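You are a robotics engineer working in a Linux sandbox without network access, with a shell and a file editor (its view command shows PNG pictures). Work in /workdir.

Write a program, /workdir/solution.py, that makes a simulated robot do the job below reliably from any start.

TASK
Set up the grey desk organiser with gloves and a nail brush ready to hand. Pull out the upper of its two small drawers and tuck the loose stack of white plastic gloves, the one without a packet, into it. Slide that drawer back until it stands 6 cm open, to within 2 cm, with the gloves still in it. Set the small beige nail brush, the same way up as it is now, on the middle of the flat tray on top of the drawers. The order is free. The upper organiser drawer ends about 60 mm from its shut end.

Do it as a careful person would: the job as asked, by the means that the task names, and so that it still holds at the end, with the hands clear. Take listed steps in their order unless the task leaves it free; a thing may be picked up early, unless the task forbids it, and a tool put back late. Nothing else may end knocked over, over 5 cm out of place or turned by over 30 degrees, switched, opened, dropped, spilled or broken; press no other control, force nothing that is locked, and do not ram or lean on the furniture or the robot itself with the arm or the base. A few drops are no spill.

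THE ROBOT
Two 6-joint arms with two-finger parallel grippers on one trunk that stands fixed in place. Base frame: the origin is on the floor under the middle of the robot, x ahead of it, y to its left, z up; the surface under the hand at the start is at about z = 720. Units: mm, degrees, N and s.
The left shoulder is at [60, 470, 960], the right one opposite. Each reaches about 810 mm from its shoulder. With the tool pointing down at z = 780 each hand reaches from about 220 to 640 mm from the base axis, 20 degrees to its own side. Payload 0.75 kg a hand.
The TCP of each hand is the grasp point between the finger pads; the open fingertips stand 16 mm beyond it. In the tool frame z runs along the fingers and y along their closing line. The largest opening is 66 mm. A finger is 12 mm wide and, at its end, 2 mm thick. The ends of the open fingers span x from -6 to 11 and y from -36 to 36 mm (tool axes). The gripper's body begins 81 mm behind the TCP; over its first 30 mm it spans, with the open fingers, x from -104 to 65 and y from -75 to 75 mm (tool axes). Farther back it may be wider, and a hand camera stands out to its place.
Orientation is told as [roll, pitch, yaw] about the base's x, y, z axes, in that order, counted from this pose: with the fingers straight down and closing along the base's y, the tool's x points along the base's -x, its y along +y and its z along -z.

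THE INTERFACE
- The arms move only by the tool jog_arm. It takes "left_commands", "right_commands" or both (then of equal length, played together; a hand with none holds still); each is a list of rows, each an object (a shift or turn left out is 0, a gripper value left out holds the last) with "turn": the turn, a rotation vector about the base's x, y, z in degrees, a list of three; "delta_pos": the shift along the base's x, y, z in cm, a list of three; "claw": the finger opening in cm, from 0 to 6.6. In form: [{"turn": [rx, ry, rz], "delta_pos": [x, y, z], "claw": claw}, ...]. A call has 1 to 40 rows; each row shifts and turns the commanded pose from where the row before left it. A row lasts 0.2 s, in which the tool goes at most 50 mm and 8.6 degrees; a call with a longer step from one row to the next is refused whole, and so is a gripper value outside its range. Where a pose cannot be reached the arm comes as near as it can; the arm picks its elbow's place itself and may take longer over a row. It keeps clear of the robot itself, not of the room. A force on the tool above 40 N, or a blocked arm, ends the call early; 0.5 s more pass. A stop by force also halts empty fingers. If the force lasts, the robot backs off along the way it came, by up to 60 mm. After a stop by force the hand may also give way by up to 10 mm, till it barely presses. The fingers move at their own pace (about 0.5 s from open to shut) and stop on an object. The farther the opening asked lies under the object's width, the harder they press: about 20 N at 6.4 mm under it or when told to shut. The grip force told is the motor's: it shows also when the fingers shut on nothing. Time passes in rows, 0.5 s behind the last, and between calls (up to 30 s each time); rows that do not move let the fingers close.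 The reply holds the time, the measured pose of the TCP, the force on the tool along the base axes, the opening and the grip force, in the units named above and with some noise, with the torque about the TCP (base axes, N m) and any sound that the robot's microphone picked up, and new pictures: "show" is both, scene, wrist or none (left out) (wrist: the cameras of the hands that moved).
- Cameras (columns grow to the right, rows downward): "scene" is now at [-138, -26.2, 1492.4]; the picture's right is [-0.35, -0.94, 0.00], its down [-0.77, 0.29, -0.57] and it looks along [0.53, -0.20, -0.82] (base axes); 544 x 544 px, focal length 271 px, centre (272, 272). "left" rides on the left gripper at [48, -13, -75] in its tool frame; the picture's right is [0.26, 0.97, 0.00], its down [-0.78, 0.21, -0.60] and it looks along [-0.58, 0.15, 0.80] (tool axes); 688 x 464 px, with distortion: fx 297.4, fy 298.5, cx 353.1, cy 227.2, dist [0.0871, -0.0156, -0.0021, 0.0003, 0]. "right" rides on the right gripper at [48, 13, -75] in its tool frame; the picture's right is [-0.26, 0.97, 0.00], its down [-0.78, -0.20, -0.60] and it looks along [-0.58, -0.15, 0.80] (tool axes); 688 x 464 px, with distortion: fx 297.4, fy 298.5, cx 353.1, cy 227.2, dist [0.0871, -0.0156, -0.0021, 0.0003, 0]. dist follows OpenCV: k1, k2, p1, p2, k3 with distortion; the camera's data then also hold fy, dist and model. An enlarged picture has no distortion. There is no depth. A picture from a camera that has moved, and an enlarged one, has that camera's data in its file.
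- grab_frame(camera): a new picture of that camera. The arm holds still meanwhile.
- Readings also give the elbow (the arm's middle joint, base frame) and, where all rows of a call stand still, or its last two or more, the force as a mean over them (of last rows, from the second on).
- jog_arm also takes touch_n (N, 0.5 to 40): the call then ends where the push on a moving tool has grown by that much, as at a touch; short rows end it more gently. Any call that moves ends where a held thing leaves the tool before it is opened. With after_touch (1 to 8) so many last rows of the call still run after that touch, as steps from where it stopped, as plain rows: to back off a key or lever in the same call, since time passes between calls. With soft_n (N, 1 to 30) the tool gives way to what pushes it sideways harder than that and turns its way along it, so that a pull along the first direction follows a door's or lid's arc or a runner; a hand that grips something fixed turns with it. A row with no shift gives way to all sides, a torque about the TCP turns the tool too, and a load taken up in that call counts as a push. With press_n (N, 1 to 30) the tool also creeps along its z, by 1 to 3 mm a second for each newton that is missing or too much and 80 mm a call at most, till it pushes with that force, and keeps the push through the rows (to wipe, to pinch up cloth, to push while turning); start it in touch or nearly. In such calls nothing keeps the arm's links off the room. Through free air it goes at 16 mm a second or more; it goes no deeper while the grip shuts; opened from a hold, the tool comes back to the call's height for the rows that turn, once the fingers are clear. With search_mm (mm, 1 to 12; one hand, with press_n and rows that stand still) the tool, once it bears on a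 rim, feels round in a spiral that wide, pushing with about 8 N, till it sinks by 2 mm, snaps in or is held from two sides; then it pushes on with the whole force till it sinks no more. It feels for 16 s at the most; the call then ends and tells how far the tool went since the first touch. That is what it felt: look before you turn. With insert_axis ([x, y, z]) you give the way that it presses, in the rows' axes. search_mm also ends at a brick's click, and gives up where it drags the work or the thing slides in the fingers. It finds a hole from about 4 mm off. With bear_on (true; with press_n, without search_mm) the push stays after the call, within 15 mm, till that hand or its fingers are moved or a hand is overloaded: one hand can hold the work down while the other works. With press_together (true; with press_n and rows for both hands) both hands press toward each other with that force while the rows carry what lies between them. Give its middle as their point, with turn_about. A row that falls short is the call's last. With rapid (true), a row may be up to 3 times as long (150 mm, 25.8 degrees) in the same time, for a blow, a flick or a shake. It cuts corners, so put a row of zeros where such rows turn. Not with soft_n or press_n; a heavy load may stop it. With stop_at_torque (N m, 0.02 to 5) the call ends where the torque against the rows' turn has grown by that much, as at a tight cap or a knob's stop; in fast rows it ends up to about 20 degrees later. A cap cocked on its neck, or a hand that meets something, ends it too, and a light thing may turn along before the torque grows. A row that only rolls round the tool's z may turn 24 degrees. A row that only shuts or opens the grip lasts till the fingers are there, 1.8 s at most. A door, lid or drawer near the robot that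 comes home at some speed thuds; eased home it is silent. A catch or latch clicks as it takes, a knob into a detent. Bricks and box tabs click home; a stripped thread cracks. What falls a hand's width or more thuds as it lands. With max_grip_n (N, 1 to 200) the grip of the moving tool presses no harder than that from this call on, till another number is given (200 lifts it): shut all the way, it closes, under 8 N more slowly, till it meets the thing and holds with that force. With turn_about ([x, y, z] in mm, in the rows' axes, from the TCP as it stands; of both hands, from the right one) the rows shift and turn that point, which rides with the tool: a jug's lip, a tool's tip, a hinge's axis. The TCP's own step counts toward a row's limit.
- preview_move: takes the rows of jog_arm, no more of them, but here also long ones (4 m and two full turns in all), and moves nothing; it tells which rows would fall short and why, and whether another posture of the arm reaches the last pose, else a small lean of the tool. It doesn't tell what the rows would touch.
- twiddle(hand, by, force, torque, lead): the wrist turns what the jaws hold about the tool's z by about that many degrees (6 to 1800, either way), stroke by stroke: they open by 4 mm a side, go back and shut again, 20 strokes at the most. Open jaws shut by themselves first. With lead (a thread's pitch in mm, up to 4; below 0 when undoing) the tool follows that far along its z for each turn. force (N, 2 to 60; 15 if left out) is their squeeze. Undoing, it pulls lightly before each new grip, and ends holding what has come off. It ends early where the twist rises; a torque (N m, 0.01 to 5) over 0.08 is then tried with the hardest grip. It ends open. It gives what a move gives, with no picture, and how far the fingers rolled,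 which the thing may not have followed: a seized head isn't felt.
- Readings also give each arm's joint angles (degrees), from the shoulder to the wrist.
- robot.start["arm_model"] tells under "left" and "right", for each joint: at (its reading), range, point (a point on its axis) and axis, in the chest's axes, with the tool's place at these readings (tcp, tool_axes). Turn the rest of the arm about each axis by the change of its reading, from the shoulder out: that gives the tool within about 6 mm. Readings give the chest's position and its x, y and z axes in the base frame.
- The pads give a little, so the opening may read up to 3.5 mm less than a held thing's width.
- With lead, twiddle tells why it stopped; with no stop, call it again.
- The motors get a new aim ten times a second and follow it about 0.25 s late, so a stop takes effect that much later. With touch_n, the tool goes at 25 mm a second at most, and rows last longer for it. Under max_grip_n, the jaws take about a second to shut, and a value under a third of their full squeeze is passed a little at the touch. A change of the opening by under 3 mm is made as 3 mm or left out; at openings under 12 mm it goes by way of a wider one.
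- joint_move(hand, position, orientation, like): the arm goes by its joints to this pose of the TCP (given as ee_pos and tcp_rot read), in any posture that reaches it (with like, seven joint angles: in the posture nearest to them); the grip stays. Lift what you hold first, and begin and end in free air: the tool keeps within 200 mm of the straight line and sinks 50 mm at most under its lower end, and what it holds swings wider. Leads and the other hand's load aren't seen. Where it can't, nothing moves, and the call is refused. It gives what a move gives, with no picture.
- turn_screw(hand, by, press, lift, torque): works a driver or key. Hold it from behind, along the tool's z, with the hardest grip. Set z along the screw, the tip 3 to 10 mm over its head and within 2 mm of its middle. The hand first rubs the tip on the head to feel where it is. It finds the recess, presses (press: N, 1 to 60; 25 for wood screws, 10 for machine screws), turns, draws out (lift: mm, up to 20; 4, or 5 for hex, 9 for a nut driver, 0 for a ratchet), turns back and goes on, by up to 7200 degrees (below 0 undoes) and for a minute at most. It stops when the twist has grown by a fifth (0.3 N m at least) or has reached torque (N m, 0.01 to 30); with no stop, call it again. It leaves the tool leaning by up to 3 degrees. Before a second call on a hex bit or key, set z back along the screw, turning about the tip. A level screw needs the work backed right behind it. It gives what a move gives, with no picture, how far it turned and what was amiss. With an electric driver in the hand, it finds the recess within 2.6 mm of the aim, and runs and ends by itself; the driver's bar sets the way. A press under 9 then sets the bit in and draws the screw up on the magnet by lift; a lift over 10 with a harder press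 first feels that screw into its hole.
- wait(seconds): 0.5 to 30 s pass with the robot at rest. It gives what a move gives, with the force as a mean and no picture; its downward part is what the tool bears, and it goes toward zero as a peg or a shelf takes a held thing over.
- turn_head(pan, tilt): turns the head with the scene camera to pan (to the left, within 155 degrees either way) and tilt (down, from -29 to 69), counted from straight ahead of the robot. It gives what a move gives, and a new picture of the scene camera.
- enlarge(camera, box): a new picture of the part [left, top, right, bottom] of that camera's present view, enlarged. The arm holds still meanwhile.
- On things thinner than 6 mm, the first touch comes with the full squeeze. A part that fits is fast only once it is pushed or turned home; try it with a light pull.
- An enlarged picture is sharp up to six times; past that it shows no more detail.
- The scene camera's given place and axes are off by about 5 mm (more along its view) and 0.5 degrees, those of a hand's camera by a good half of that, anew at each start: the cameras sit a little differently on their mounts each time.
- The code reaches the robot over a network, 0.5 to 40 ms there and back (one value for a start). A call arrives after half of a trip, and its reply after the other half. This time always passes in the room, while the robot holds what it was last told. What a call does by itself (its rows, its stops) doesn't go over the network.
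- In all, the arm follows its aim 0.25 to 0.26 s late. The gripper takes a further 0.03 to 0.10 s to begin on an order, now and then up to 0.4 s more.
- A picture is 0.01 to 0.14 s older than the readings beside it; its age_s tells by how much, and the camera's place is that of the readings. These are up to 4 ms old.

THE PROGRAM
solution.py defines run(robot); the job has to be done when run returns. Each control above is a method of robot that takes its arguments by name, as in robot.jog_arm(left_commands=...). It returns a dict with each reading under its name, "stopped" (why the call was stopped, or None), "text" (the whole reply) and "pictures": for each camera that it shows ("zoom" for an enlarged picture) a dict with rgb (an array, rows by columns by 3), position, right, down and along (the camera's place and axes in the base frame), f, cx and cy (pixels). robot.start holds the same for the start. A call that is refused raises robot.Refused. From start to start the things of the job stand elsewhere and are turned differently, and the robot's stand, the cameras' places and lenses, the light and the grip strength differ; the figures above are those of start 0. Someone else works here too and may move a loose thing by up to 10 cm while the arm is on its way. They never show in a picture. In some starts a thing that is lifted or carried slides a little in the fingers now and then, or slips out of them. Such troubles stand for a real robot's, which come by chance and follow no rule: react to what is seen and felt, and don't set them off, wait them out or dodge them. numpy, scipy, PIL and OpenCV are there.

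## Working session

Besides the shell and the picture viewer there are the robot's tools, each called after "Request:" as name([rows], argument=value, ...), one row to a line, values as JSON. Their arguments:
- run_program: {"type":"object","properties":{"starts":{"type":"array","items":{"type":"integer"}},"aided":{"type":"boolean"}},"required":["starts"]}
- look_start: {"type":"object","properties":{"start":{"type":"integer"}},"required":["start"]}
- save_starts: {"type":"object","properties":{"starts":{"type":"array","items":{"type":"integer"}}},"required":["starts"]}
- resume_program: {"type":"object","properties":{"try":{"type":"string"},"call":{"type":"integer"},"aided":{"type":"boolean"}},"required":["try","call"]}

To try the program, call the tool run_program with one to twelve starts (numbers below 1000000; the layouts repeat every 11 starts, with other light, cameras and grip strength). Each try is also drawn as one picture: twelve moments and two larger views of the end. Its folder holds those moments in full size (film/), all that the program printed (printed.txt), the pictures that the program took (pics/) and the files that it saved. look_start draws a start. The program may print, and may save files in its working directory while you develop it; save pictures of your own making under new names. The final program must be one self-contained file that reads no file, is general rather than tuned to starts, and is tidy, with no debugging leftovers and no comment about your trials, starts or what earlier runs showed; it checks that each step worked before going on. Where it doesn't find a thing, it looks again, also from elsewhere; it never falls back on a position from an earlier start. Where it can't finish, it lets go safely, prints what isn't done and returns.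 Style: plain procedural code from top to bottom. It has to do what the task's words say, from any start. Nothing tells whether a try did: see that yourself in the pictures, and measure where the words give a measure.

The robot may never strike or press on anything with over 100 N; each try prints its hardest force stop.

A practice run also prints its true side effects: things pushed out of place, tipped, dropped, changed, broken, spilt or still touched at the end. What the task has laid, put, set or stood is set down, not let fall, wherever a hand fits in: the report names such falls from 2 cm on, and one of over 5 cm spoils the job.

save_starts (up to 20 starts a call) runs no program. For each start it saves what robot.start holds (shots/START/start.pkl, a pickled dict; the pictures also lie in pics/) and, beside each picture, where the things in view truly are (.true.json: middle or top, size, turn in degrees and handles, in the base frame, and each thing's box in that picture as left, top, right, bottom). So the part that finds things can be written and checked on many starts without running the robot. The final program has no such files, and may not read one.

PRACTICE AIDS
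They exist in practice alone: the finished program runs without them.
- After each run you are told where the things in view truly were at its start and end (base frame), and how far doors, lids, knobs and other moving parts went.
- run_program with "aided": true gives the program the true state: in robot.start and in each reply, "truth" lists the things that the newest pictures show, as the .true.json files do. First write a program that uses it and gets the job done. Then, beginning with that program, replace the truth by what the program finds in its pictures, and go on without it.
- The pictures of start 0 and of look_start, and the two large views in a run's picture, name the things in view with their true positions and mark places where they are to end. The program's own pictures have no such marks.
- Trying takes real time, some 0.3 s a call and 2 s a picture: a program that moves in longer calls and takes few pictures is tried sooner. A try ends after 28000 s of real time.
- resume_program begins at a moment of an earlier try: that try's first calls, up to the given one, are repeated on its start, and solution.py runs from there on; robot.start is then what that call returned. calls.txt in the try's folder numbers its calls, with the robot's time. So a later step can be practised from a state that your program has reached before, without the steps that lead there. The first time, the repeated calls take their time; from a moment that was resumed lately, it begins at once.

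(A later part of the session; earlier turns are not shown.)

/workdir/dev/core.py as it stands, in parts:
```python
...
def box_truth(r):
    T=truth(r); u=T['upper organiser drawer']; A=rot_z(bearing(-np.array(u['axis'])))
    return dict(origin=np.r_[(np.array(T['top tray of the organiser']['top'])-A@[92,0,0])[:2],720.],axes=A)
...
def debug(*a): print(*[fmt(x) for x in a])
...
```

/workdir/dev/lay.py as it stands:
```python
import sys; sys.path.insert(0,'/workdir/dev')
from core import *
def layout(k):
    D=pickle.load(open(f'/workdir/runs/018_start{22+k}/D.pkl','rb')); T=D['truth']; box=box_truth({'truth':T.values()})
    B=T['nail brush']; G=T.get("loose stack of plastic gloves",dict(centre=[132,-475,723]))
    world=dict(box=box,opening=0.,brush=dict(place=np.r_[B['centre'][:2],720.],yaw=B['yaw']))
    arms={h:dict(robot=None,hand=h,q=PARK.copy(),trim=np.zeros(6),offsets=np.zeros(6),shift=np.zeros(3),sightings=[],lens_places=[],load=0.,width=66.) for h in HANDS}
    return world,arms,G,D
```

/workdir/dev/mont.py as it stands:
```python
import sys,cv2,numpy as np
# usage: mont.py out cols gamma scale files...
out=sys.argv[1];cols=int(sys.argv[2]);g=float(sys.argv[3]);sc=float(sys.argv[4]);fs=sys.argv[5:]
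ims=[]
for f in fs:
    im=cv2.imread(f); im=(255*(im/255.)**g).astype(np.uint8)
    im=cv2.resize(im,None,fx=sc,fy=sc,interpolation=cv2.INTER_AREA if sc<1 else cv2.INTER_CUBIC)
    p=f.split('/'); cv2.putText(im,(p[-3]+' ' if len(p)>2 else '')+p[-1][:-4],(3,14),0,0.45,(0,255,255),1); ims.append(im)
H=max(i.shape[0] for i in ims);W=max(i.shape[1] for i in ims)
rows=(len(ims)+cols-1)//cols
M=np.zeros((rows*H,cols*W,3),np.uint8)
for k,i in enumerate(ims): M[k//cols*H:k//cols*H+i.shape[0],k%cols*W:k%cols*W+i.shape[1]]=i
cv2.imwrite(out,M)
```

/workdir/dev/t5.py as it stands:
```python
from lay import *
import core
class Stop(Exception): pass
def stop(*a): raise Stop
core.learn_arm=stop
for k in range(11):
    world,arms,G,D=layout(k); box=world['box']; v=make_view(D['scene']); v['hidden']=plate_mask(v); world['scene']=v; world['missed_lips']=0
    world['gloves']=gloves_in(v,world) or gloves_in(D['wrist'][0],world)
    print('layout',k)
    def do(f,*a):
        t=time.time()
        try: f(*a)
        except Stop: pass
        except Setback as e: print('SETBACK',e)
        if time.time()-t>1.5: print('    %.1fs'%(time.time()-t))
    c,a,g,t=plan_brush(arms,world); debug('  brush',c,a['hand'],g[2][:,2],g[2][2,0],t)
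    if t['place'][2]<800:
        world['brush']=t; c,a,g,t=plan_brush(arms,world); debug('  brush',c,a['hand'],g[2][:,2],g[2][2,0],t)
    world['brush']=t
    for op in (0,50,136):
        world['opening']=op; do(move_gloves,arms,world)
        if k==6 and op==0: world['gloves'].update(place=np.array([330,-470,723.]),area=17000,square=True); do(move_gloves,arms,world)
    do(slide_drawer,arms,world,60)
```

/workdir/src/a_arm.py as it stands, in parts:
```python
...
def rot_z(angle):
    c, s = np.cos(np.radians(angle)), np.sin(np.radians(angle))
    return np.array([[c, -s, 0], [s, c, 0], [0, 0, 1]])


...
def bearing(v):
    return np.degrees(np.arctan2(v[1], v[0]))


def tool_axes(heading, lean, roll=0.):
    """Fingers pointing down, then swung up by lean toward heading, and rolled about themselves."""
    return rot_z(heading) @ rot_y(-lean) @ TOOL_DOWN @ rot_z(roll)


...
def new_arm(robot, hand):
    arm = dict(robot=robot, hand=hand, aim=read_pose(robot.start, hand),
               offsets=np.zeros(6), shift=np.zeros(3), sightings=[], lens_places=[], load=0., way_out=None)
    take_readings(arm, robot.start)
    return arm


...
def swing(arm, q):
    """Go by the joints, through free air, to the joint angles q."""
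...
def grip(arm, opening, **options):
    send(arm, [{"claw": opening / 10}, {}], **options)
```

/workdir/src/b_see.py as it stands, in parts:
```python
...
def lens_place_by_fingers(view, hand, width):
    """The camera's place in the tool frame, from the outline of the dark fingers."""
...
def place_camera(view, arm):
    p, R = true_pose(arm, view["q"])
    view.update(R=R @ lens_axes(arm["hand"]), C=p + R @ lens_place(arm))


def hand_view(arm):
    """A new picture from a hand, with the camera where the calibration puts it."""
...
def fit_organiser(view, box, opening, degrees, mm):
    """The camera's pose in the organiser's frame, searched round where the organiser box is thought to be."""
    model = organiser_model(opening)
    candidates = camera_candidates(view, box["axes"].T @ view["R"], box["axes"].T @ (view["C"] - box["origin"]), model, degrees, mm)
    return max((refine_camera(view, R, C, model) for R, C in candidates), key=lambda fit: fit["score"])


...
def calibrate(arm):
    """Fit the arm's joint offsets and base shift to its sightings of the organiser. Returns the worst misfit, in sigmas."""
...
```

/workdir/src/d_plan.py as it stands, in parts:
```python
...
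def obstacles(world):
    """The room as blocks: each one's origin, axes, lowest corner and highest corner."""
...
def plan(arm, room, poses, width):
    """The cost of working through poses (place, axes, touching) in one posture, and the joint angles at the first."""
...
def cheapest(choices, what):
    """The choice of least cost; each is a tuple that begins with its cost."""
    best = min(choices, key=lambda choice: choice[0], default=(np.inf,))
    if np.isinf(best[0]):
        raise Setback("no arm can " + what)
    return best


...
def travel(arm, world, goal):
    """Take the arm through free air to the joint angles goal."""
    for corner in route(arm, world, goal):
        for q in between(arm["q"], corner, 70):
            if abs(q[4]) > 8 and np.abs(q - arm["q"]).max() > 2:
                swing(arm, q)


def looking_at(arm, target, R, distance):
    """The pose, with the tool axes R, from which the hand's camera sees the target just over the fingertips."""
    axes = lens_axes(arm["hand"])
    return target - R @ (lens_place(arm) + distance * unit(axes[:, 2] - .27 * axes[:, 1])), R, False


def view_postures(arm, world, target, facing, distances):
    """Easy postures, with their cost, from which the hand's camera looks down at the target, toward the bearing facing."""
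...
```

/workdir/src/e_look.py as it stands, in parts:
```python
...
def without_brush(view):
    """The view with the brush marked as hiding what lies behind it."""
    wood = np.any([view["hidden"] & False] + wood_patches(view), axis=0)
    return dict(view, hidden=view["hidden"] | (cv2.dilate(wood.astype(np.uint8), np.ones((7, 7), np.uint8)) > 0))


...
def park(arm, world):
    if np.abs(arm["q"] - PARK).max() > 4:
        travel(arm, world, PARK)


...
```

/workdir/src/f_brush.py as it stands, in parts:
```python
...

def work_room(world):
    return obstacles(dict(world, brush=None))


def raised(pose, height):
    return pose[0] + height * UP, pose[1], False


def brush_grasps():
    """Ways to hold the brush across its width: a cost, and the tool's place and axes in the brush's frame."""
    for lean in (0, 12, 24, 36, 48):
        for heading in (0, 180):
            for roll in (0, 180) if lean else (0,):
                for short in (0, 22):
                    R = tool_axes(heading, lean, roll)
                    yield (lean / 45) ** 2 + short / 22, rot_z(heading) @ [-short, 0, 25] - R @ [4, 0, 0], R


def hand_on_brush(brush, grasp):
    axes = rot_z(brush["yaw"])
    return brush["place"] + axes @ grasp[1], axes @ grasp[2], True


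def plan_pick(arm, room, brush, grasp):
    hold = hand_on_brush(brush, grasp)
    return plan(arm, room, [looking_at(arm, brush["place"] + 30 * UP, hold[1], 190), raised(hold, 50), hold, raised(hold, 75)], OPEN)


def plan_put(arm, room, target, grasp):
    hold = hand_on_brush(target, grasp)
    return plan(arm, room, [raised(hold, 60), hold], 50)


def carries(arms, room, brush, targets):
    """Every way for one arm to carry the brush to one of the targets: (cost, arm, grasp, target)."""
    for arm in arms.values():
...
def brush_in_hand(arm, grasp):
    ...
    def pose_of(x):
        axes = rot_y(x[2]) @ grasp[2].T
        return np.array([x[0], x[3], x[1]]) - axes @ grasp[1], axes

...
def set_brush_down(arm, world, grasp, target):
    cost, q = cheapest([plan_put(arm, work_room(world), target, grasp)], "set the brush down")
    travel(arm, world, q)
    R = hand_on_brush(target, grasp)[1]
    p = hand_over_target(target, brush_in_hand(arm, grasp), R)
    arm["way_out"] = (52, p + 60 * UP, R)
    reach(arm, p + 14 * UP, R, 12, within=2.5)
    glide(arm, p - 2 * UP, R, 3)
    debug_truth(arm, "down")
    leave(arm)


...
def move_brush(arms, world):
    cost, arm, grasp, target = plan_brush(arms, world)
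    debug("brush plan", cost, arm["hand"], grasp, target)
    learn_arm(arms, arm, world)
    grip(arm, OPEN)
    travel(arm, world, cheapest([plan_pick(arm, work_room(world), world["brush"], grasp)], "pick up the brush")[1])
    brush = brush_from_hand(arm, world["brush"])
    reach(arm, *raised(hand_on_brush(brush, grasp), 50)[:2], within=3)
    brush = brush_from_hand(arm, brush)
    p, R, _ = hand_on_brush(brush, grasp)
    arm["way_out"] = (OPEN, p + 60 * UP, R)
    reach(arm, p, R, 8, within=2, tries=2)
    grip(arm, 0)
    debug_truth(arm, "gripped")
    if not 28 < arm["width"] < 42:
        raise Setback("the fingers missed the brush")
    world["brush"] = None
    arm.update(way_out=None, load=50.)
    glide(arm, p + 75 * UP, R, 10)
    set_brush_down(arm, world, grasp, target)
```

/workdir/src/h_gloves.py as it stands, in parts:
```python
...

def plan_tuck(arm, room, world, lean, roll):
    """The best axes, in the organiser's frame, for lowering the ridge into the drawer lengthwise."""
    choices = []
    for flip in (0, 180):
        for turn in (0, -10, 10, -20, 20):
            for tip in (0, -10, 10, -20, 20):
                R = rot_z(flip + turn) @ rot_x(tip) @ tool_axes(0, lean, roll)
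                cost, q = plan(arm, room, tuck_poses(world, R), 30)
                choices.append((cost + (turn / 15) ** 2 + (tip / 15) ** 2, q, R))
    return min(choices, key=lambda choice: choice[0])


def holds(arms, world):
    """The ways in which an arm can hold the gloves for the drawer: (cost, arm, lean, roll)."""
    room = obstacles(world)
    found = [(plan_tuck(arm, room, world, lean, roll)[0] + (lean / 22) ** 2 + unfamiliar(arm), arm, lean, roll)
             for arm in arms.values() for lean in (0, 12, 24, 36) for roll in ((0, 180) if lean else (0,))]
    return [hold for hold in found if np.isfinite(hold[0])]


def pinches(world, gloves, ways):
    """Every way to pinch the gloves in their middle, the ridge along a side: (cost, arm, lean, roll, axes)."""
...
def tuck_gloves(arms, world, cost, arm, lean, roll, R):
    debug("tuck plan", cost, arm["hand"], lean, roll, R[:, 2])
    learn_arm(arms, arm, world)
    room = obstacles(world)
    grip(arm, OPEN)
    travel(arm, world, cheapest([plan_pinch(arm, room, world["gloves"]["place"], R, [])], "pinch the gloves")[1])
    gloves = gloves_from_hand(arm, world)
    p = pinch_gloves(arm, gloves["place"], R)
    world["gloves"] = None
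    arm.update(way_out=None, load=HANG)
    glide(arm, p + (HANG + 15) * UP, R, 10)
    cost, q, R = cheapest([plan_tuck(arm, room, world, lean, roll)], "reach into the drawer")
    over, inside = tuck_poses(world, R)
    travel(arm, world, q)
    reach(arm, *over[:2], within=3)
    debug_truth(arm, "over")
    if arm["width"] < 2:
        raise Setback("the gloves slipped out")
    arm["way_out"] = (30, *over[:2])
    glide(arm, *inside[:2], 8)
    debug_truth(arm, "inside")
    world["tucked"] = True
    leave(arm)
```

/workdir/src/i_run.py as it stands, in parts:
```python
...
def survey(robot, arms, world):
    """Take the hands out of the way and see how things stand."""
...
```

```bash
cd /workdir; python3 - <<'E'
p='/workdir/src/f_brush.py'; s=open(p).read()
i=s.index("def brush_grasps"); j=s.index("def plan_put")
s=s[:i]+'''def brush_grasps():
    """Ways to hold the brush across its width: a cost, the place held and the tool's axes, in the brush's frame."""
    for lean in (0, 12, 24, 36, 48):
        for heading in (0, 180):
            for roll in (0, 180) if lean else (0,):
                for short in (0, 22):
                    yield (lean / 45) ** 2 + short / 22, rot_z(heading) @ [-short, 0, 25], tool_axes(heading, lean, roll)


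def hand_on_brush(brush, grasp, skew=0.):
    """The tool's pose for a grasp. Fingers that come skewed turn the brush square to them as they shut."""
    R = rot_z(brush["yaw"] + skew) @ grasp[2]
    return brush["place"] + rot_z(brush["yaw"]) @ grasp[1] - R @ PAD, R, True


def plan_pick(arm, room, brush, grasp):
    """The cost, the joint angles for a first look, and the skew."""
    best = np.inf, None, 0
    for skew in (0, -15, 15):
        if best[0] > abs(skew) / 10:
            hold = hand_on_brush(brush, grasp, skew)
            cost, q = plan(arm, room, [looking_at(arm, brush["place"] + 30 * UP, hold[1], 190), raised(hold, 50), hold, raised(hold, 75)], AJAR)
            best = min(best, (cost + abs(skew) / 10, q, skew), key=lambda choice: choice[0])
    return best


'''+s[j:]
s=s.replace('''def work_room(world):''','''PAD = np.array([4., 0., 0.])      # the middle of the finger pads, in the tool frame
AJAR = 56.


def work_room(world):''')
s=s.replace("return np.array([x[0], x[3], x[1]]) - axes @ grasp[1], axes","return PAD + [x[0], x[3], x[1]] - axes @ grasp[1], axes")
s=s.replace('''    travel(arm, world, cheapest([plan_pick(arm, work_room(world), world["brush"], grasp)], "pick up the brush")[1])
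''','''    _, q, skew = cheapest([plan_pick(arm, work_room(world), world["brush"], grasp)], "pick up the brush")
    travel(arm, world, q)
''')
s=s.replace("hand_on_brush(brush, grasp), 50)","hand_on_brush(brush, grasp, skew), 50)").replace("    p, R, _ = hand_on_brush(brush, grasp)\n    arm[\"way_out\"] = (OPEN,","    p, R, _ = hand_on_brush(brush, grasp, skew)\n    grip(arm, AJAR)\n    arm[\"way_out\"] = (AJAR,")
s=s.replace("[raised(hold, 60), hold], 50)","[raised(hold, 60), hold], AJAR)").replace('(52, p + 60','(AJAR, p + 60')
open(p,'w').write(s)
E
cd dev; sed -i "s/g\[2\]\[2,0\],t)/g[2][2,0],g[1],plan_pick(a,work_room(world),world['brush'],g),t)/g" t5.py; python3 t5.py | grep -v "slide plan 1\."
```

```text
layout 0
  brush 4.29 left [0.,0.,-1.] 0.00 [0.,0.,25.] (0.01 [49.3,38.4,72.4,-0.,69.3,41.3] 0) {place:[300.,20.,720.] yaw:120 cost:4.28}
  brush 0.28 right [0.41,0.,-0.91] 0.41 [0.,0.,25.] (0.00 [53.5,37.1,78.4,26.3,57.3,100.5] 0) {place:[550.,-163.,826.] yaw:0.00 cost:0.00}Traceback (most recent call last):
  File "/workdir/dev/t5.py", line 21, in <module>
    world['opening']=op; do(move_gloves,arms,world)
                         ~~^^^^^^^^^^^^^^^^^^^^^^^^
  File "/workdir/dev/t5.py", line 12, in do
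    try: f(*a)
         ~^^^^
  File "/workdir/src/h_gloves.py", line 122, in move_gloves
    drag_gloves(arms, world, ways)
    ~~~~~~~~~~~^^^^^^^^^^^^^^^^^^^
  File "/workdir/src/h_gloves.py", line 86, in drag_gloves
    spots = [spot for spot in spots[:40] if min(pinch[0] for pinch in pinches(world, dict(gloves, place=spot + 3 * UP), ways)) < 6][:4]
                                            ~~~^^^^^^^^^^^^^^^^^^^^^^^^^^^^^^^^^^^^^^^^^^^^^^^^^^^^^^^^^^^^^^^^^^^^^^^^^^^^^^^
ValueError: min() iterable argument is empty
```

```bash
cd /workdir; python3 - <<'E'
p='/workdir/src/h_gloves.py'; s=open(p).read()
s=s.replace('''def plan_tuck(arm, room, world, lean, roll):
    """The best axes, in the organiser's frame, for lowering the ridge into the drawer lengthwise."""
    choices = []''','''def plan_tuck(arm, world, lean, roll):
    """The best axes, in the organiser's frame, for lowering the ridge into the drawer lengthwise."""
    room, choices = obstacles(dict(world, opening=0.)), []''')
s=s.replace('''    room = obstacles(world)
    found = [(plan_tuck(arm, room, world''','''    found = [(plan_tuck(arm, world''').replace("plan_tuck(arm, room, world, lean, roll)]","plan_tuck(arm, world, lean, roll)]")
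s=s.replace("if min(pinch[0] for pinch in pinches(world, dict(gloves, place=spot + 3 * UP), ways)) < 6]","if any(pinch[0] < 6 for pinch in pinches(world, dict(gloves, place=spot + 3 * UP), ways))]")
open(p,'w').write(s)
E
cd dev; sed -i "s/,plan_pick(a,work_room(world),world\['brush'\],g),t)/,plan_pick(a,work_room(world),world['brush'],g)[::2],t)/g" t5.py; python3 t5.py | grep -v "slide plan 1\."
```

```text
layout 0
  brush 4.29 left [0.,0.,-1.] 0.00 [0.,0.,25.] (0.01 0) {place:[300.,20.,720.] yaw:120 cost:4.28}
  brush 0.28 right [0.41,0.,-0.91] 0.41 [0.,0.,25.] (0.00 0) {place:[550.,-163.,826.] yaw:0.00 cost:0.00}
lip plan 3.28 right [0.95,-0.17,-0.28]
tuck plan 1.78 right 0 0 [0.,0.,-1.]
layout 1
  brush 2.34 left [0.59,0.,-0.81] 0.59 [-22.,0.,25.] (0.00 0) {place:[647.,138.,826.] yaw:-12.00 cost:0.23}
lip plan 1.72 left [0.98,-0.17,-0.07]
slide plan 2.48 left [0.18,-0.1,-0.98]
tuck plan 5.22 left 36 180 [0.05,-0.59,-0.81]
layout 2
  brush 4.79 right [0.74,0.,-0.67] -0.74 [-22.,0.,25.] (2.20 0) {place:[600.,-122.,826.] yaw:0.00 cost:0.00}
lip plan 1.90 right [0.94,0.34,-0.07]
slide plan 2.13 right [0.18,0.1,-0.98]
tuck plan 1.17 right 0 0 [0.,0.,-1.]
layout 3
  brush 4.37 left [-0.59,0.,-0.81] 0.59 [22.,-0.,25.] (0.00 0) {place:[550.,-15.,826.] yaw:156.00 cost:0.92}
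lip plan 3.38 left [0.9,-0.33,-0.28]
slide plan 2.90 right [0.1,0.18,-0.98]
tuck plan 1.75 right 12 180 [-0.21,-0.,-0.98]
slide plan 2.13 right [0.1,0.18,-0.98]
layout 4
  brush 2.21 right [0.21,0.,-0.98] -0.21 [0.,0.,25.] (1.99 0) {place:[550.,-211.,826.] yaw:0.00 cost:0.00}
lip plan 3.28 right [0.95,-0.17,-0.28]
tuck plan 1.50 right 12 0 [0.02,-0.21,-0.98]
layout 5
  brush 4.96 right [-0.59,0.,-0.81] 0.59 [22.,-0.,25.] (3.32 -15) {place:[600.,-189.,826.] yaw:180.00 cost:0.00}
lip plan 1.89 right [0.94,-0.34,-0.07]
tuck plan 1.30 right 12 180 [-0.21,-0.01,-0.98]
layout 6
  brush 0.07 right [0.21,0.,-0.98] -0.21 [0.,0.,25.] (0.00 0) {place:[582.,-528.,826.] yaw:-45.00 cost:0.00}
drag plan 3.42 right [207.,-472.1,723.] [-0.5,0.,-0.87] [140.7,96.2,-0.]
    2.0s
lip plan 1.69 right [0.98,-0.17,-0.07]
    1.5s
tuck plan 2.37 right 0 0 [0.,0.,-1.]
layout 7
  brush 6.81 left [0.74,0.,-0.67] 0.74 [-22.,0.,25.] (4.42 -15) {place:[656.,138.,826.] yaw:0.00 cost:0.00}
lip plan 1.72 left [0.98,-0.17,-0.07]
slide plan 2.70 left [0.18,-0.1,-0.98]
tuck plan 5.91 left 36 180 [0.04,-0.59,-0.81]
layout 8
  brush 0.52 right [-0.41,0.,-0.91] 0.41 [0.,0.,25.] (0.13 0) {place:[550.,-139.,826.] yaw:180.00 cost:0.00}
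lip plan 3.28 right [0.95,-0.17,-0.28]
    1.5s
tuck plan 1.30 right 12 0 [0.01,-0.21,-0.98]
layout 9
  brush 1.70 left [0.59,0.,-0.81] 0.59 [0.,0.,25.] (0.00 0) {place:[550.,44.,826.] yaw:-12.00 cost:0.23}
lip plan 3.31 left [0.95,0.17,-0.28]
slide plan 2.20 left [0.18,-0.1,-0.98]
tuck plan 3.40 right 12 180 [-0.21,-0.02,-0.98]
layout 10
  brush 2.89 right [0.59,0.,-0.81] 0.59 [-22.,0.,25.] (0.07 0) {place:[550.,-17.,826.] yaw:24.00 cost:0.92}
lip plan 3.38 left [0.9,-0.33,-0.28]
slide plan 2.83 right [0.1,0.18,-0.98]
tuck plan 1.74 right 12 180 [0.01,-0.21,-0.98]
slide plan 2.13 right [0.1,0.18,-0.98]
```

Request:
run_program(starts=[33,34], aided=true)

```text
start 33: the program ran to its end; ended at 326 s after 242 calls; force stops 0; side effects: none; picture: runs/019_start33/film.png
truly, at the start (base frame, mm): upper organiser drawer middle [545.0, -163.0, 789.0], slid to 0.0 (shut 0.0, open 145.0); loose stack of plastic gloves middle [279.0, -293.0, 723.0], its own corners [[222.0, -226.0, 722.0], [219.0, -359.0, 723.0], [359.0, -349.0, 723.0], [339.0, -218.0, 722.0]], 100% lying open; nail brush middle [415.0, 83.0, 737.0], turned 172.0 degrees; top tray of the organiser top [550.0, -163.0, 826.0], turned -90.0 degrees; lower organiser drawer middle [545.0, -163.0, 739.0], slid to 0.0 (shut 0.0, open 145.0); desk organiser middle [550.0, -251.0, 776.0], turned -90.0 degrees
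truly, at the end (base frame, mm): upper organiser drawer middle [432.0, -159.0, 789.0], slid to 60.8 (shut 0.0, open 145.0); loose stack of plastic gloves middle [398.0, -165.0, 814.0], its own corners [[453.0, -226.0, 831.0], [425.0, -187.0, 787.0], [373.0, -101.0, 820.0], [414.0, -185.0, 834.0]], 73% lying open; upper drawer top [433.0, -159.0, 778.0], turned -83.0 degrees; nail brush middle [507.0, -153.0, 843.0], turned 5.0 degrees; top tray of the organiser top [498.0, -151.0, 826.0], turned -83.0 degrees
truly, parts that move: upper organiser drawer slides from 0 (shut) to 145 (open) mm: 0 at the start, 0 to 132.2 on the way, 60.8 at the end; lower organiser drawer slides from 0 (shut) to 145 (open) mm: 0 at the start, 0 to 3.1 on the way, 3.1 at the end

start 34: the program ran to its end; ended at 296 s after 251 calls; force stops 0; side effects: none; picture: runs/019_start34/film.png
truly, at the start (base frame, mm): upper organiser drawer middle [642.0, 138.0, 789.0], slid to 0.0 (shut 0.0, open 145.0); loose stack of plastic gloves middle [329.0, -143.0, 723.0], its own corners [[272.0, -76.0, 722.0], [270.0, -209.0, 723.0], [409.0, -199.0, 723.0], [389.0, -68.0, 722.0]], 100% lying open; nail brush middle [365.0, 195.0, 737.0], turned -160.0 degrees; top tray of the organiser top [647.0, 138.0, 826.0], turned -90.0 degrees
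truly, at the end (base frame, mm): upper organiser drawer middle [642.0, 138.0, 789.0], slid to 0.0 (shut 0.0, open 145.0); loose stack of plastic gloves middle [329.0, -143.0, 723.0], its own corners [[272.0, -76.0, 722.0], [270.0, -209.0, 723.0], [409.0, -199.0, 723.0], [389.0, -68.0, 722.0]], 100% lying open; nail brush middle [365.0, 195.0, 737.0], turned -160.0 degrees; top tray of the organiser top [647.0, 138.0, 826.0], turned -90.0 degrees; desk organiser middle [647.0, 50.0, 776.0], turned -90.0 degrees; lower organiser drawer middle [642.0, 138.0, 739.0], slid to 0.0 (shut 0.0, open 145.0)
truly, parts that move: upper organiser drawer slides from 0 (shut) to 145 (open) mm: 0 at the start, 0 to 0 on the way, 0 at the end; lower organiser drawer slides from 0 (shut) to 145 (open) mm: 0 at the start, 0 to 0 on the way, 0 at the end
```

```bash
cd /workdir; cut -c1-230 runs/019_start33/out.txt; echo; head -40 runs/019_start34/out.txt | cut -c1-200
```

```text
WORLD [458.8,-172.1,720.] 0.27 op 0.00 brush ([-42.,246.4,0.] 172.27 0.95) gloves ([294.2,-300.8,723.] 17451.67 94.17) False
    t 14.1 upper(0.00) nail ([415,83,737] 172.00 0) loose([279,-293,723] 726.00 [222,-226,722,219,-359,723,359,-349,723,339,-218,722])
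brush plan 4.36 left (0.07 [0.,0.,25.] [0.98,-0.,-0.21,-0.,-1.,0.,-0.21,0.,-0.98]) {place:[330.,-20.,720.] yaw:120 cost:4.28}
fit 1 0.74 [-18.2,-28.2,4.9] [0.3,-1.5,-5.3]
calibrated left 1.58 [1.,-0.1,-0.1,-1.7,-3.2,-1.7] [-7.7,-13.4,0.3]
fit 2 0.77 [-3.1,1.1,-2.6] [1.01,-0.72,0.69]
calibrated left 1.68 [0.7,0.1,0.2,-3.3,-3.2,-0.7] [-12.9,-15.3,2.2]
fit 3 0.69 [-2.3,-1.6,0.8] [0.14,-0.39,0.37]
calibrated left 2.09 [0.6,0.1,0.1,-3.5,-3.2,-0.6] [-14.6,-15.7,2.4]
brush from hand {place:[412.8,73.4,720.] yaw:172.26 overlap:0.98} {place:[415.6,74.,720.] yaw:172.27 overlap:0.95}
brush from hand {place:[413.8,74.,720.] yaw:171.86 overlap:0.98} {place:[412.8,73.4,720.] yaw:172.26 overlap:0.98}
gripped tip [416.5,74.4,729.8] w 34.00 F [7.1,-6.5,5.1] q [48.,47.,80.,-8.,47.,49.]
    T desk ([550,-251,776] -90.00) upper(0.00) nail ([415,85,737] 172.00 0) loose([279,-293,723] 726.00 [222,-226,722,219,-359,723,359,-349,723,339,-218,722])
in hand [0.3,-2.7,0.5,0.5] 0.99
down tip [331.2,-23.7,730.1] w 34.00 F [-9.5,16.2,7.3] q [58.,50.,74.,4.,47.,-0.]
    T desk ([550,-251,776] -90.00) upper(0.00) nail ([330,-10,737] 121.00 0) loose([279,-293,723] 726.00 [222,-226,722,219,-359,723,359,-349,723,339,-218,722])
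WORLD [458.7,-172.1,720.] 0.26 op 0.00 brush ([-125.5,152.4,0.] 120.72 0.96) gloves ([294.2,-300.9,723.] 17445.83 94.04) False
    t 75.2 upper(0.00) nail ([331,-10,737] 121.00 0) loose([279,-293,723] 726.00 [222,-226,722,219,-359,723,359,-349,723,339,-218,722])
brush plan 0.28 right (0.28 [0.,0.,25.] [-0.91,0.,0.41,0.,1.,0.,-0.41,0.,-0.91]) {place:[550.7,-171.7,826.] yaw:0.26 cost:0.00}
fit 4 0.73 [8.1,-9.7,4.3] [-3.5,1.6,0.8]
calibrated right 1.45 [-0.2,0.1,0.,-1.5,2.9,-1.3] [9.,-2.1,2.]
fit 5 0.74 [5.5,-0.9,-0.1] [0.54,0.27,-0.08]
calibrated right 1.45 [-0.4,-0.2,0.2,-1.3,2.9,-1.5] [13.1,-0.2,-0.6]
fit 6 0.70 [-2.6,-4.4,0.4] [2.,0.5,1.3]
calibrated right 3.16 [0.4,0.1,0.1,-1.8,2.6,-0.2] [11.4,-5.6,1.3]
brush from hand {place:[335.4,-18.8,720.] yaw:120.38 overlap:0.97} {place:[332.6,-20.3,720.] yaw:120.72 overlap:0.96}
brush from hand {place:[336.3,-20.8,720.] yaw:120.13 overlap:0.99} {place:[335.4,-18.8,720.] yaw:120.38 overlap:0.97}
gripped tip [333.,-16.9,730.9] w 34.80 F [-2.7,-3.7,6.2] q [51.,47.,82.,34.,43.,-90.]
    T desk ([550,-251,776] -90.00) upper(0.00) nail ([331,-10,737] 120.00 0) loose([279,-293,723] 726.00 [222,-226,722,219,-359,723,359,-349,723,339,-218,722])
in hand [-0.95,0.34,0.06,-0.76] 0.97
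down tip [554.1,-170.3,837.1] w 34.80 F [3.7,2.8,9.3] q [37.,38.,78.,-18.,44.,49.]
    T desk ([550,-251,776] -90.00) upper(0.00) nail ([548,-161,843] 1.00 0) loose([279,-293,723] 726.00 [222,-226,722,219,-359,723,359,-349,723,339,-218,722])
WORLD [458.5,-172.2,720.] 0.25 op 0.00 brush ([90.5,0.3,106.] 0.28 0.93) gloves ([294.2,-300.8,723.] 17451.68 94.17) False
    t 123.9 upper(0.00) nail ([548,-161,843] 1.00 0) loose([279,-293,723] 726.00 [222,-226,722,219,-359,723,359,-349,723,339,-218,722])
lip plan 2.54 right [0.95,-0.17,-0.28]
fit 7 0.77 [-1.9,2.1,-0.8] [0.29,-0.27,0.26]
lip tip [458.2,-174.1,819.5] w 2.20 F [-8.1,-10.2,7.] q [61.,42.,109.,-97.,64.,60.]
    T desk ([552,-251,776] -91.00) upper(-0.00) nail ([551,-162,843] 0.00 0) loose([279,-293,723] 726.00 [222,-226,722,219,-359,723,359,-349,723,339,-218,722])
Setback: the right arm was stopped: stopped in row 8 (right hand): the held thing left the tool; the commanded pose is now the measured one
WORLD [460.9,-172.,720.] -0.10 op 15.00 brush ([91.1,0.,106.] 180.26 0.93) gloves ([294.2,-300.8,723.] 17458.73 94.05) False
    t 153.8 upper(15.10) nail ([551,-162,843] 0.00 0) loose([279,-293,723] 726.00 [222,-226,722,219,-359,723,359,-349,723,339,-218,722])
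lip plan 2.71 right [0.9,-0.33,-0.28]
fit 8 0.67 [-6.9,1.2,-6.5] [0.5,-2.4,0.6]
lip tip [451.8,-174.6,819.4] w 3.30 F [-6.3,-12.1,8.1] q [63.,44.,101.,-82.,69.,52.]
    T desk ([552,-252,776] -90.00) upper(6.40) nail ([551,-162,843] 0.00 0) loose([279,-293,723] 726.00 [222,-226,722,219,-359,723,359,-349,723,339,-218,722])
pulled tip [399.9,-174.7,819.9] w 3.30 F [6.8,10.8,-14.] q [69.,42.,106.,-78.,72.,55.]
    T desk ([551,-252,776] -90.00) upper(57.20) nail ([550,-162,843] 1.00 0) loose([279,-293,723] 726.00 [222,-226,722,219,-359,723,359,-349,723,339,-218,722])
WORLD [465.9,-172.,720.] -0.78 op 62.00 brush ([85.3,2.6,106.] 180.32 0.93) gloves ([294.2,-300.8,723.] 17457.16 94.05) False
    t 183.0 upper(57.30) nail ([550,-162,843] 1.00 0) loose([279,-293,723] 726.00 [222,-226,722,219,-359,723,359,-349,723,339,-218,722])
slide plan 0.56 right [0.,0.,-1.]
slid tip [339.7,-170.8,808.7] w 0.00 F [12.7,11.7,-5.] q [48.,24.,105.,2.,48.,49.]
    T desk ([551,-252,776] -90.00) upper(131.50) nail ([550,-162,843] 1.00 0) loose([279,-293,723] 726.00 [222,-226,722,219,-359,723,359,-349,723,339,-218,722])
WORLD [462.7,-172.5,720.] -0.33 op 134.00 brush ([88.5,2.5,106.] 0.33 0.93) gloves ([293.2,-302.1,723.] 17093.39 93.91) False
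    t 206.8 upper(132.10) nail ([550,-162,843] 1.00 0) loose([279,-293,723] 726.00 [222,-226,722,219,-359,723,359,-349,723,339,-218,722])
tuck plan 1.27 right 0 0 [0.,0.,-1.]
gloves from hand ([285.1,-299.6,723.] 19129.25 4.01 0.86) [293.2,-302.1,723.]
pressed tip [285.8,-300.2,725.9] w 65.90 F [-5.4,-6.,13.6] q [38.,21.,137.,2.,18.,125.]
    T desk ([551,-252,776] -90.00) upper(132.10) nail ([550,-162,843] 1.00 0) loose([279,-292,723] 726.00 [222,-226,722,220,-357,724,359,-348,724,339,-218,722])
pinched tip [286.9,-297.9,726.] w 7.80 F [-7.,-5.5,14.1] q [38.,21.,137.,2.,18.,125.]
    T desk ([551,-252,776] -90.00) upper(132.10) nail ([550,-162,843] 1.00 0) loose([301,-288,726] 752.00 [248,-222,722,249,-352,725,373,-310,747,365,-211,722])
over tip [397.9,-172.9,915.1] w 7.80 F [-11.,-10.9,-3.1] q [42.,21.,87.,2.,70.,43.]
    T desk ([551,-252,776] -90.00) upper(132.10) nail ([550,-162,843] 1.00 0) loose([438,-168,868] 943.00 [514,-237,830,407,-206,860,427,-107,855,446,-191,833])
inside tip [397.5,-171.5,793.] w 7.80 F [2.7,2.2,5.6] q [42.,31.,95.,2.,51.,43.]
    T desk ([551,-252,776] -90.00) upper(132.10) nail ([550,-162,843] 1.00 0) loose([439,-164,817] 859.00 [497,-236,821,438,-192,787,443,-97,818,458,-193,835])
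WORLD [460.8,-172.1,720.] -0.16 op 133.00 brush ([91.,1.9,106.] 180.39 0.92) gloves None True
    t 252.3 upper(132.20) nail ([550,-162,843] 1.00 0) loose([437,-167,816] 859.00 [497,-237,822,443,-198,787,441,-97,818,459,-192,836])
slide plan 0.56 right [0.,0.,-1.]
slid tip [385.1,-171.7,807.6] w 0.00 F [-13.5,-10.9,2.1] q [44.,29.,97.,2.,52.,-1.]
    T desk ([551,-252,776] -90.00) upper(58.10) nail ([550,-162,843] 1.00 0) loose([452,-166,816] 860.00 [495,-234,824,475,-186,787,439,-98,820,461,-189,835])
WORLD [460.,-172.4,720.] 0.04 op 0.00 brush ([91.8,1.8,106.] 0.42 0.91) gloves None True
    t 275.8 upper(57.60) nail ([550,-162,843] 1.00 0) loose([452,-166,816] 860.00 [495,-234,824,476,-186,787,439,-98,820,461,-189,835])
slide plan 2.78 right [0.,0.,-1.]
slid tip [422.9,-169.1,831.5] w 0.00 F [16.8,8.7,12.3] q [40.,27.,93.,1.,52.,131.]
    T desk ([510,-239,778] -83.00) upper(68.70) nail ([508,-153,844] 5.00 1) loose([395,-168,815] 852.00 [450,-228,837,419,-193,788,380,-100,821,415,-188,838])
WORLD [406.6,-172.1,720.] 7.71 op 69.00 brush ([102.2,-4.5,106.] 4.86 0.93) gloves None True
    t 307.0 upper(70.10) nail ([507,-153,843] 5.00 0) loose([394,-166,814] 853.00 [454,-226,832,417,-194,788,373,-101,820,414,-186,834])
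slide plan 0.56 right [0.,0.,-1.]
slid tip [330.2,-182.4,808.] w 0.00 F [-11.7,-11.,1.9] q [48.,22.,108.,2.,47.,-4.]
    T desk ([509,-238,776] -83.00) upper(61.00) nail ([507,-153,843] 5.00 0) loose([398,-165,814] 853.00 [453,-226,831,425,-187,787,373,-101,820,414,-185,834])
WORLD [406.9,-171.9,720.] 7.59 op 60.00 brush ([101.8,-4.3,106.] 5.15 0.94) gloves None True
    t 325.6 upper(60.80) nail ([507,-153,843] 5.00 0) loose([398,-165,814] 853.00 [453,-226,831,425,-187,787,373,-101,820,414,-185,834])
Done.

WORLD [573.6,146.3,720.] 0.06 op 1.00 brush ([-196.6,61.1,0.] 20.93 0.97) gloves ([348.4,-135.2,723.] 19559.54 4.54) False
    t 15.8 upper(0.00) nail ([365,195,737] -160.00 0) loose([329,-143,723] 726.00 [272,-76,722,270,-209,723,409,-199,723,389,-68,722])
brush plan 2.98 left (1.64 [22.,-0.,25.] [-0.81,0.,-0.59,-0.,1.,0.,0.59,0.,-0.81]) {place:[665.6,146.4,826.] yaw:168.06 cost:0.23}
fit 1 0.71 [20.1,12.,1.8] [-0.7,-3.4,0.5]
calibrated left 1.21 [-0.3,-0.2,-0.2,2.2,-2.4,-3.2] [11.8,11.,-1.2]
fit 2 0.77 [8.9,1.6,3.] [0.1,1.9,-0.3]
calibrated left 3.38 [-1.4,-0.2,0.1,2.9,-1.6,-4.6] [12.9,4.,1.]
fit 3 0.79 [-4.6,0.6,0.] [-0.9,-0.59,-0.6]
calibrated left 4.65 [-0.5,-0.2,-0.,2.5,-2.,-3.5] [14.1,10.8,0.3]
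Setback: the left hand's views of the organiser don't agree
WORLD [573.5,146.5,720.] -0.14 op 1.00 brush ([-196.6,60.2,0.] 20.91 0.97) gloves ([348.4,-135.3,723.] 19561.23 4.63) False
    t 36.5 upper(0.00) nail ([365,195,737] -160.00 0) loose([329,-143,723] 726.00 [272,-76,722,270,-209,723,409,-199,723,389,-68,722])
brush plan 2.97 left (1.64 [22.,-0.,25.] [-0.81,0.,-0.59,-0.,1.,0.,0.59,0.,-0.81]) {place:[665.5,146.3,826.] yaw:167.86 cost:0.23}
fit 4 0.73 [20.7,12.5,2.1] [-0.7,-3.4,0.2]
calibrated left 1.15 [-0.3,-0.2,-0.2,2.2,-2.3,-3.4] [12.6,11.5,-0.9]
fit 5 0.77 [8.3,1.3,3.] [-0.1,1.9,-0.3]
calibrated left 3.57 [-1.2,-0.2,0.1,2.9,-1.6,-4.6] [14.,5.8,1.3]
fit 6 0.79 [-4.5,0.4,-0.1] [-0.89,-0.52,-0.46]
calibrated left 4.71 [-0.4,-0.2,-0.,2.5,-2.,-3.6] [15.,12.2,0.5]
Setback: the left hand's views of the organiser don't agree
WORLD [573.3,146.3,720.] 0.23 op 2.00 brush ([-196.2,61.7,0.] 20.87 0.97) gloves ([348.4,-135.3,723.] 19558.61 4.63) False
    t 57.5 upper(0.00) nail ([365,195,737] -160.00 0) loose([329,-143,723] 726.00 [272,-76,722,270,-209,723,409,-199,723,389,-68,722])
brush plan 2.97 left (1.64 [22.,-0.,25.] [-0.81,0.,-0.59,-0.,1.,0.,0.59,0.,-0.81]) {place:[665.3,146.7,826.] yaw:168.23 cost:0.23}
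fit 7 0.70 [19.,11.2,0.5] [-0.8,-3.7,0.7]
calibrated left 1.43 [-0.3,-0.2,-0.2,2.4,-2.9,-3.4] [9.8,10.6,-2.1]
fit 8 0.74 [10.7,3.1,4.4] [0.4,2.2,-0.]
calibrated left 3.74 [-1.9,-0.3,0.,3.1,-1.4,-4.9] [11.,0.2,-0.4]
fit 9 0.79 [-5.8,0.3,0.2] [-1.2,-0.7,-0.8]
calibrated left 5.46 [-0.7,-0.4,-0.1,2.5,-2.,-3.6] [12.5,8.9,-1.3]
Setback: the left hand's views of the organiser don't agree
WORLD [574.4,146.4,720.] 0.08 op 2.00 brush ([-197.5,61.1,0.] 20.88 0.97) gloves ([348.4,-135.2,723.] 19553.57 4.63) False
    t 79.0 upper(0.00) nail ([365,195,737] -160.00 0) loose([329,-143,723] 726.00 [272,-76,722,270,-209,723,409,-199,723,389,-68,722])
brush plan 3.04 left (1.64 [22.,-0.,25.] [-0.81,0.,-0.59,-0.,1.,0.,0.59,0.,-0.81]) {place:[666.4,146.5,826.] yaw:168.08 cost:0.23}
fit 10 0.71 [20.1,11.9,0.5] [-0.8,-3.7,0.6]
calibrated left 1.41 [-0.3,-0.2,-0.2,2.4,-2.8,-3.5] [11.,11.1,-2.2]
fit 11 0.74 [10.5,2.4,4.3] [0.2,2.2,-0.1]
calibrated left 3.80 [-1.7,-0.3,0.1,3.1,-1.6,-5.] [12.4,2.,0.1]
fit 12 0.79 [-5.,0.6,0.2] [-1.,-0.8,-0.6]
calibrated left 5.46 [-0.7,-0.4,-0.,2.5,-2.,-3.7] [13.9,9.7,-1.2]
Setback: the left hand's views of the organiser don't agree
```

View /workdir/runs/019_start33/film.png

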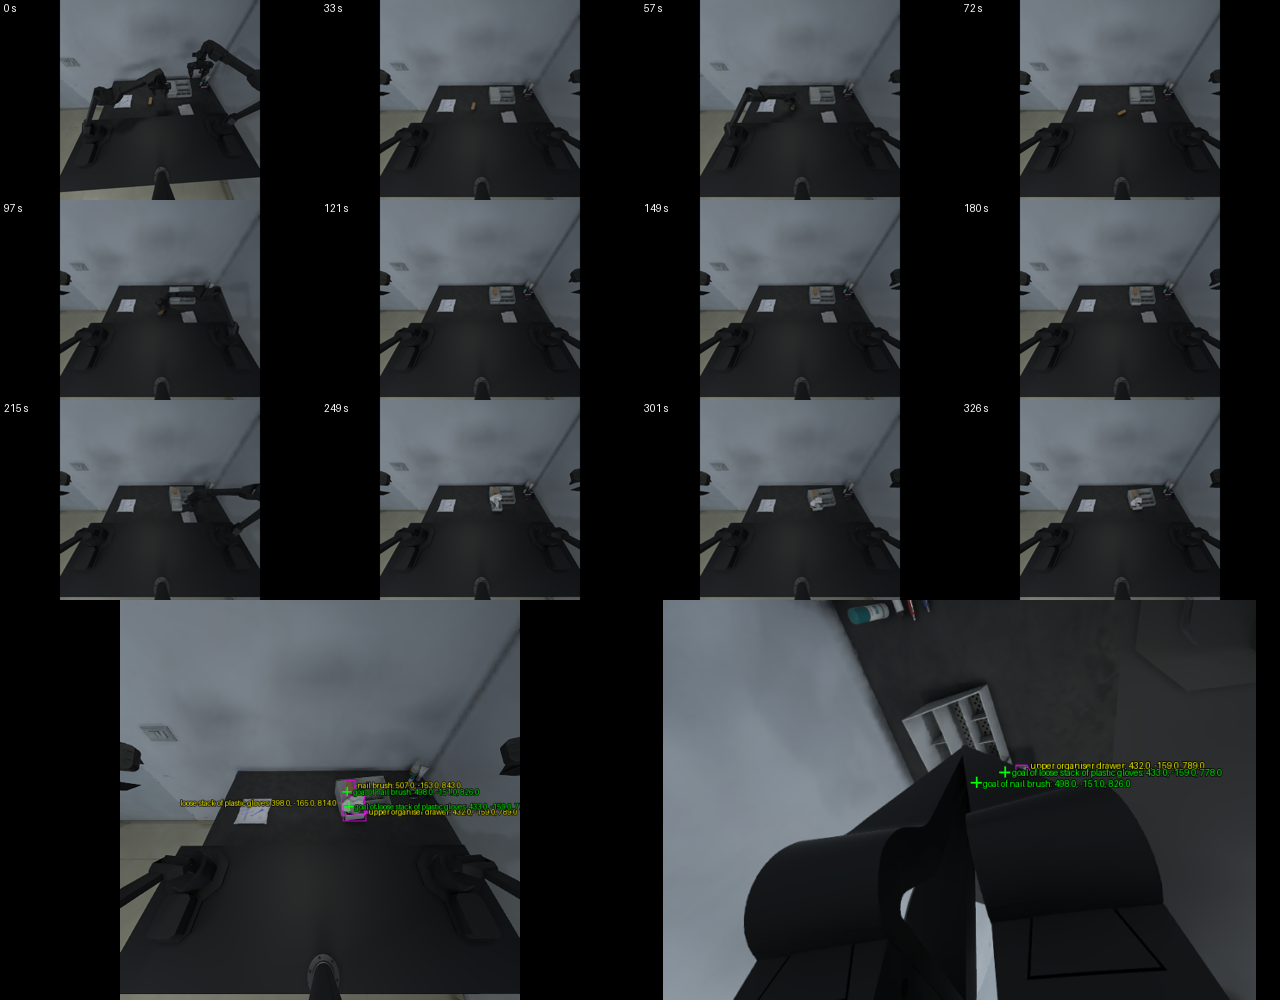

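```bash
cd /workdir; cat > solution.py <<'E'
import sys; sys.path.insert(0,'/workdir/dev')
from core import *
def run(robot):
  with open('out.txt','w',buffering=1) as f, contextlib.redirect_stdout(f):
    arms = {hand: new_arm(robot, hand) for hand in HANDS}
    world = dict(box=None, opening=0., brush=None, gloves=None, tucked=False, missed_lips=0, scene=dict(pan=0))
    survey(robot,arms,world); box=world['box']; rnd=np.random.default_rng(1); D={'box':box,'truth':box_truth(robot.grab_frame(camera='scene'))}
    for h,arm in arms.items():
        P=view_postures(arm, world, at(box, 40, -50, 70), bearing(box["axes"][:, 0]), (230,280, 360)); rnd.shuffle(P); D[h]=[]
        Q=[q for c,q in P[:24]]
        for k,q in enumerate(Q):
          for rep in ((0,1,-1) if k<3 else (0,)):
            try:
                if rep: swing(arm,q+rep*np.array([4,-3,4,8,8,8])); before=arm['q']; swing(arm,q)
                else: before=arm['q']; travel(arm,world,q)
            except (Setback,robot.Refused) as e: print(e); continue
            view=hand_view(arm)
            lens, quality = lens_place_by_fingers(view, arm["hand"], arm["width"])
            if quality > .5: arm["lens_places"].append(lens)
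            place_camera(view, arm)
            fit = fit_organiser(without_brush(view), box, 0, *((4., 15.) if arm["sightings"] else (8., 25.)))
            if fit['score']>.5:
                D[h].append(dict(q=view['q'],fit=fit,before=before,lens=lens,quality=quality,rep=rep,view={k:view[k] for k in('rgb','K','hidden')}))
                if rep==0 and len(arm['sightings'])<6: arm["sightings"].append((view["q"], fit, box)); calibrate(arm)
            debug(h,k,rep,fit['score'],view['q'].round())
        park(arm,world)
    pickle.dump(D,open('D.pkl','wb'))
E
python3 dev/mont.py /tmp/m.png 2 1 1 runs/019_start33/fit07.png runs/019_start33/fit08.png runs/019_start34/fit02.png runs/019_start34/fit03.png
```

```text
(no output)
```

Request:
run_program(starts=[36,42,43], aided=true)

```text
start 36: the program ran to its end; ended at 319 s after 273 calls; force stops 0; side effects: none; picture: runs/020_start36/film.png
truly, at the start (base frame, mm): upper organiser drawer middle [545.0, -15.0, 789.0], slid to 0.0 (shut 0.0, open 145.0); loose stack of plastic gloves middle [279.0, -393.0, 723.0], its own corners [[222.0, -326.0, 722.0], [219.0, -459.0, 723.0], [359.0, -449.0, 723.0], [339.0, -318.0, 722.0]], 100% lying open; nail brush middle [245.0, 206.0, 737.0], turned -19.0 degrees; top tray of the organiser top [550.0, -15.0, 826.0], turned -90.0 degrees; packet of large gloves middle [461.0, 292.0, 723.0], its own corners [[348.0, 199.0, 721.0], [463.0, 205.0, 720.0], [463.0, 380.0, 720.0], [349.0, 384.0, 726.0]], 75% lying open; lower organiser drawer middle [545.0, -15.0, 739.0], slid to 0.0 (shut 0.0, open 145.0); desk organiser middle [550.0, -103.0, 776.0], turned -90.0 degrees
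truly, at the end (base frame, mm): upper organiser drawer middle [545.0, -15.0, 789.0], slid to 0.0 (shut 0.0, open 145.0); loose stack of plastic gloves middle [279.0, -393.0, 723.0], its own corners [[222.0, -326.0, 722.0], [219.0, -459.0, 723.0], [359.0, -449.0, 723.0], [339.0, -318.0, 722.0]], 100% lying open; upper drawer top [546.0, -15.0, 778.0], turned -90.0 degrees; nail brush middle [245.0, 206.0, 737.0], turned -19.0 degrees; top tray of the organiser top [550.0, -15.0, 826.0], turned -90.0 degrees
truly, parts that move: upper organiser drawer slides from 0 (shut) to 145 (open) mm: 0 at the start, 0 to 0 on the way, 0 at the end; lower organiser drawer slides from 0 (shut) to 145 (open) mm: 0 at the start, 0 to 0 on the way, 0 at the end

start 42: the program ran to its end; ended at 313 s after 267 calls; force stops 0; side effects: none; picture: runs/020_start42/film.png
truly, at the start (base frame, mm): upper organiser drawer middle [545.0, 44.0, 789.0], slid to 0.0 (shut 0.0, open 145.0); loose stack of plastic gloves middle [279.0, -293.0, 723.0], its own corners [[222.0, -226.0, 722.0], [220.0, -359.0, 723.0], [359.0, -349.0, 723.0], [339.0, -218.0, 722.0]], 100% lying open; nail brush middle [269.0, 247.0, 737.0], turned 175.0 degrees; top tray of the organiser top [550.0, 44.0, 826.0], turned -90.0 degrees; packet of large gloves middle [461.0, 392.0, 723.0], its own corners [[347.0, 300.0, 721.0], [463.0, 305.0, 720.0], [463.0, 480.0, 720.0], [349.0, 484.0, 726.0]], 75% lying open; lower organiser drawer middle [545.0, 44.0, 739.0], slid to 0.0 (shut 0.0, open 145.0); desk organiser middle [550.0, -44.0, 776.0], turned -90.0 degrees
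truly, at the end (base frame, mm): upper organiser drawer middle [545.0, 44.0, 789.0], slid to 0.0 (shut 0.0, open 145.0); loose stack of plastic gloves middle [279.0, -293.0, 723.0], its own corners [[222.0, -226.0, 722.0], [220.0, -359.0, 723.0], [359.0, -349.0, 723.0], [339.0, -218.0, 722.0]], 100% lying open; upper drawer top [546.0, 44.0, 778.0], turned -90.0 degrees; nail brush middle [269.0, 247.0, 737.0], turned 175.0 degrees; top tray of the organiser top [550.0, 44.0, 826.0], turned -90.0 degrees
truly, parts that move: upper organiser drawer slides from 0 (shut) to 145 (open) mm: 0 at the start, 0 to 0 on the way, 0 at the end; lower organiser drawer slides from 0 (shut) to 145 (open) mm: 0 at the start, 0 to 0 on the way, 0 at the end

start 43: the program ran to its end; ended at 305 s after 262 calls; force stops 0; side effects: none; picture: runs/020_start43/film.png
truly, at the start (base frame, mm): upper organiser drawer middle [545.0, -17.0, 789.0], slid to 0.0 (shut 0.0, open 145.0); loose stack of plastic gloves middle [279.0, -343.0, 723.0], its own corners [[222.0, -276.0, 722.0], [219.0, -409.0, 723.0], [359.0, -399.0, 723.0], [339.0, -268.0, 722.0]], 100% lying open; nail brush middle [240.0, 20.0, 737.0], turned 154.0 degrees; top tray of the organiser top [550.0, -17.0, 826.0], turned -90.0 degrees; lower organiser drawer middle [545.0, -17.0, 739.0], slid to 0.0 (shut 0.0, open 145.0); desk organiser middle [550.0, -105.0, 776.0], turned -90.0 degrees; packet of large gloves middle [461.0, 342.0, 723.0], its own corners [[348.0, 249.0, 721.0], [463.0, 255.0, 720.0], [463.0, 430.0, 720.0], [349.0, 434.0, 726.0]], 75% lying open
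truly, at the end (base frame, mm): upper organiser drawer middle [545.0, -17.0, 789.0], slid to 0.0 (shut 0.0, open 145.0); loose stack of plastic gloves middle [279.0, -343.0, 723.0], its own corners [[222.0, -276.0, 722.0], [219.0, -409.0, 723.0], [359.0, -399.0, 723.0], [339.0, -268.0, 722.0]], 100% lying open; nail brush middle [240.0, 20.0, 737.0], turned 154.0 degrees; top tray of the organiser top [550.0, -17.0, 826.0], turned -90.0 degrees
truly, parts that move: upper organiser drawer slides from 0 (shut) to 145 (open) mm: 0 at the start, 0 to 0 on the way, 0 at the end; lower organiser drawer slides from 0 (shut) to 145 (open) mm: 0 at the start, 0 to 0 on the way, 0 at the end
```

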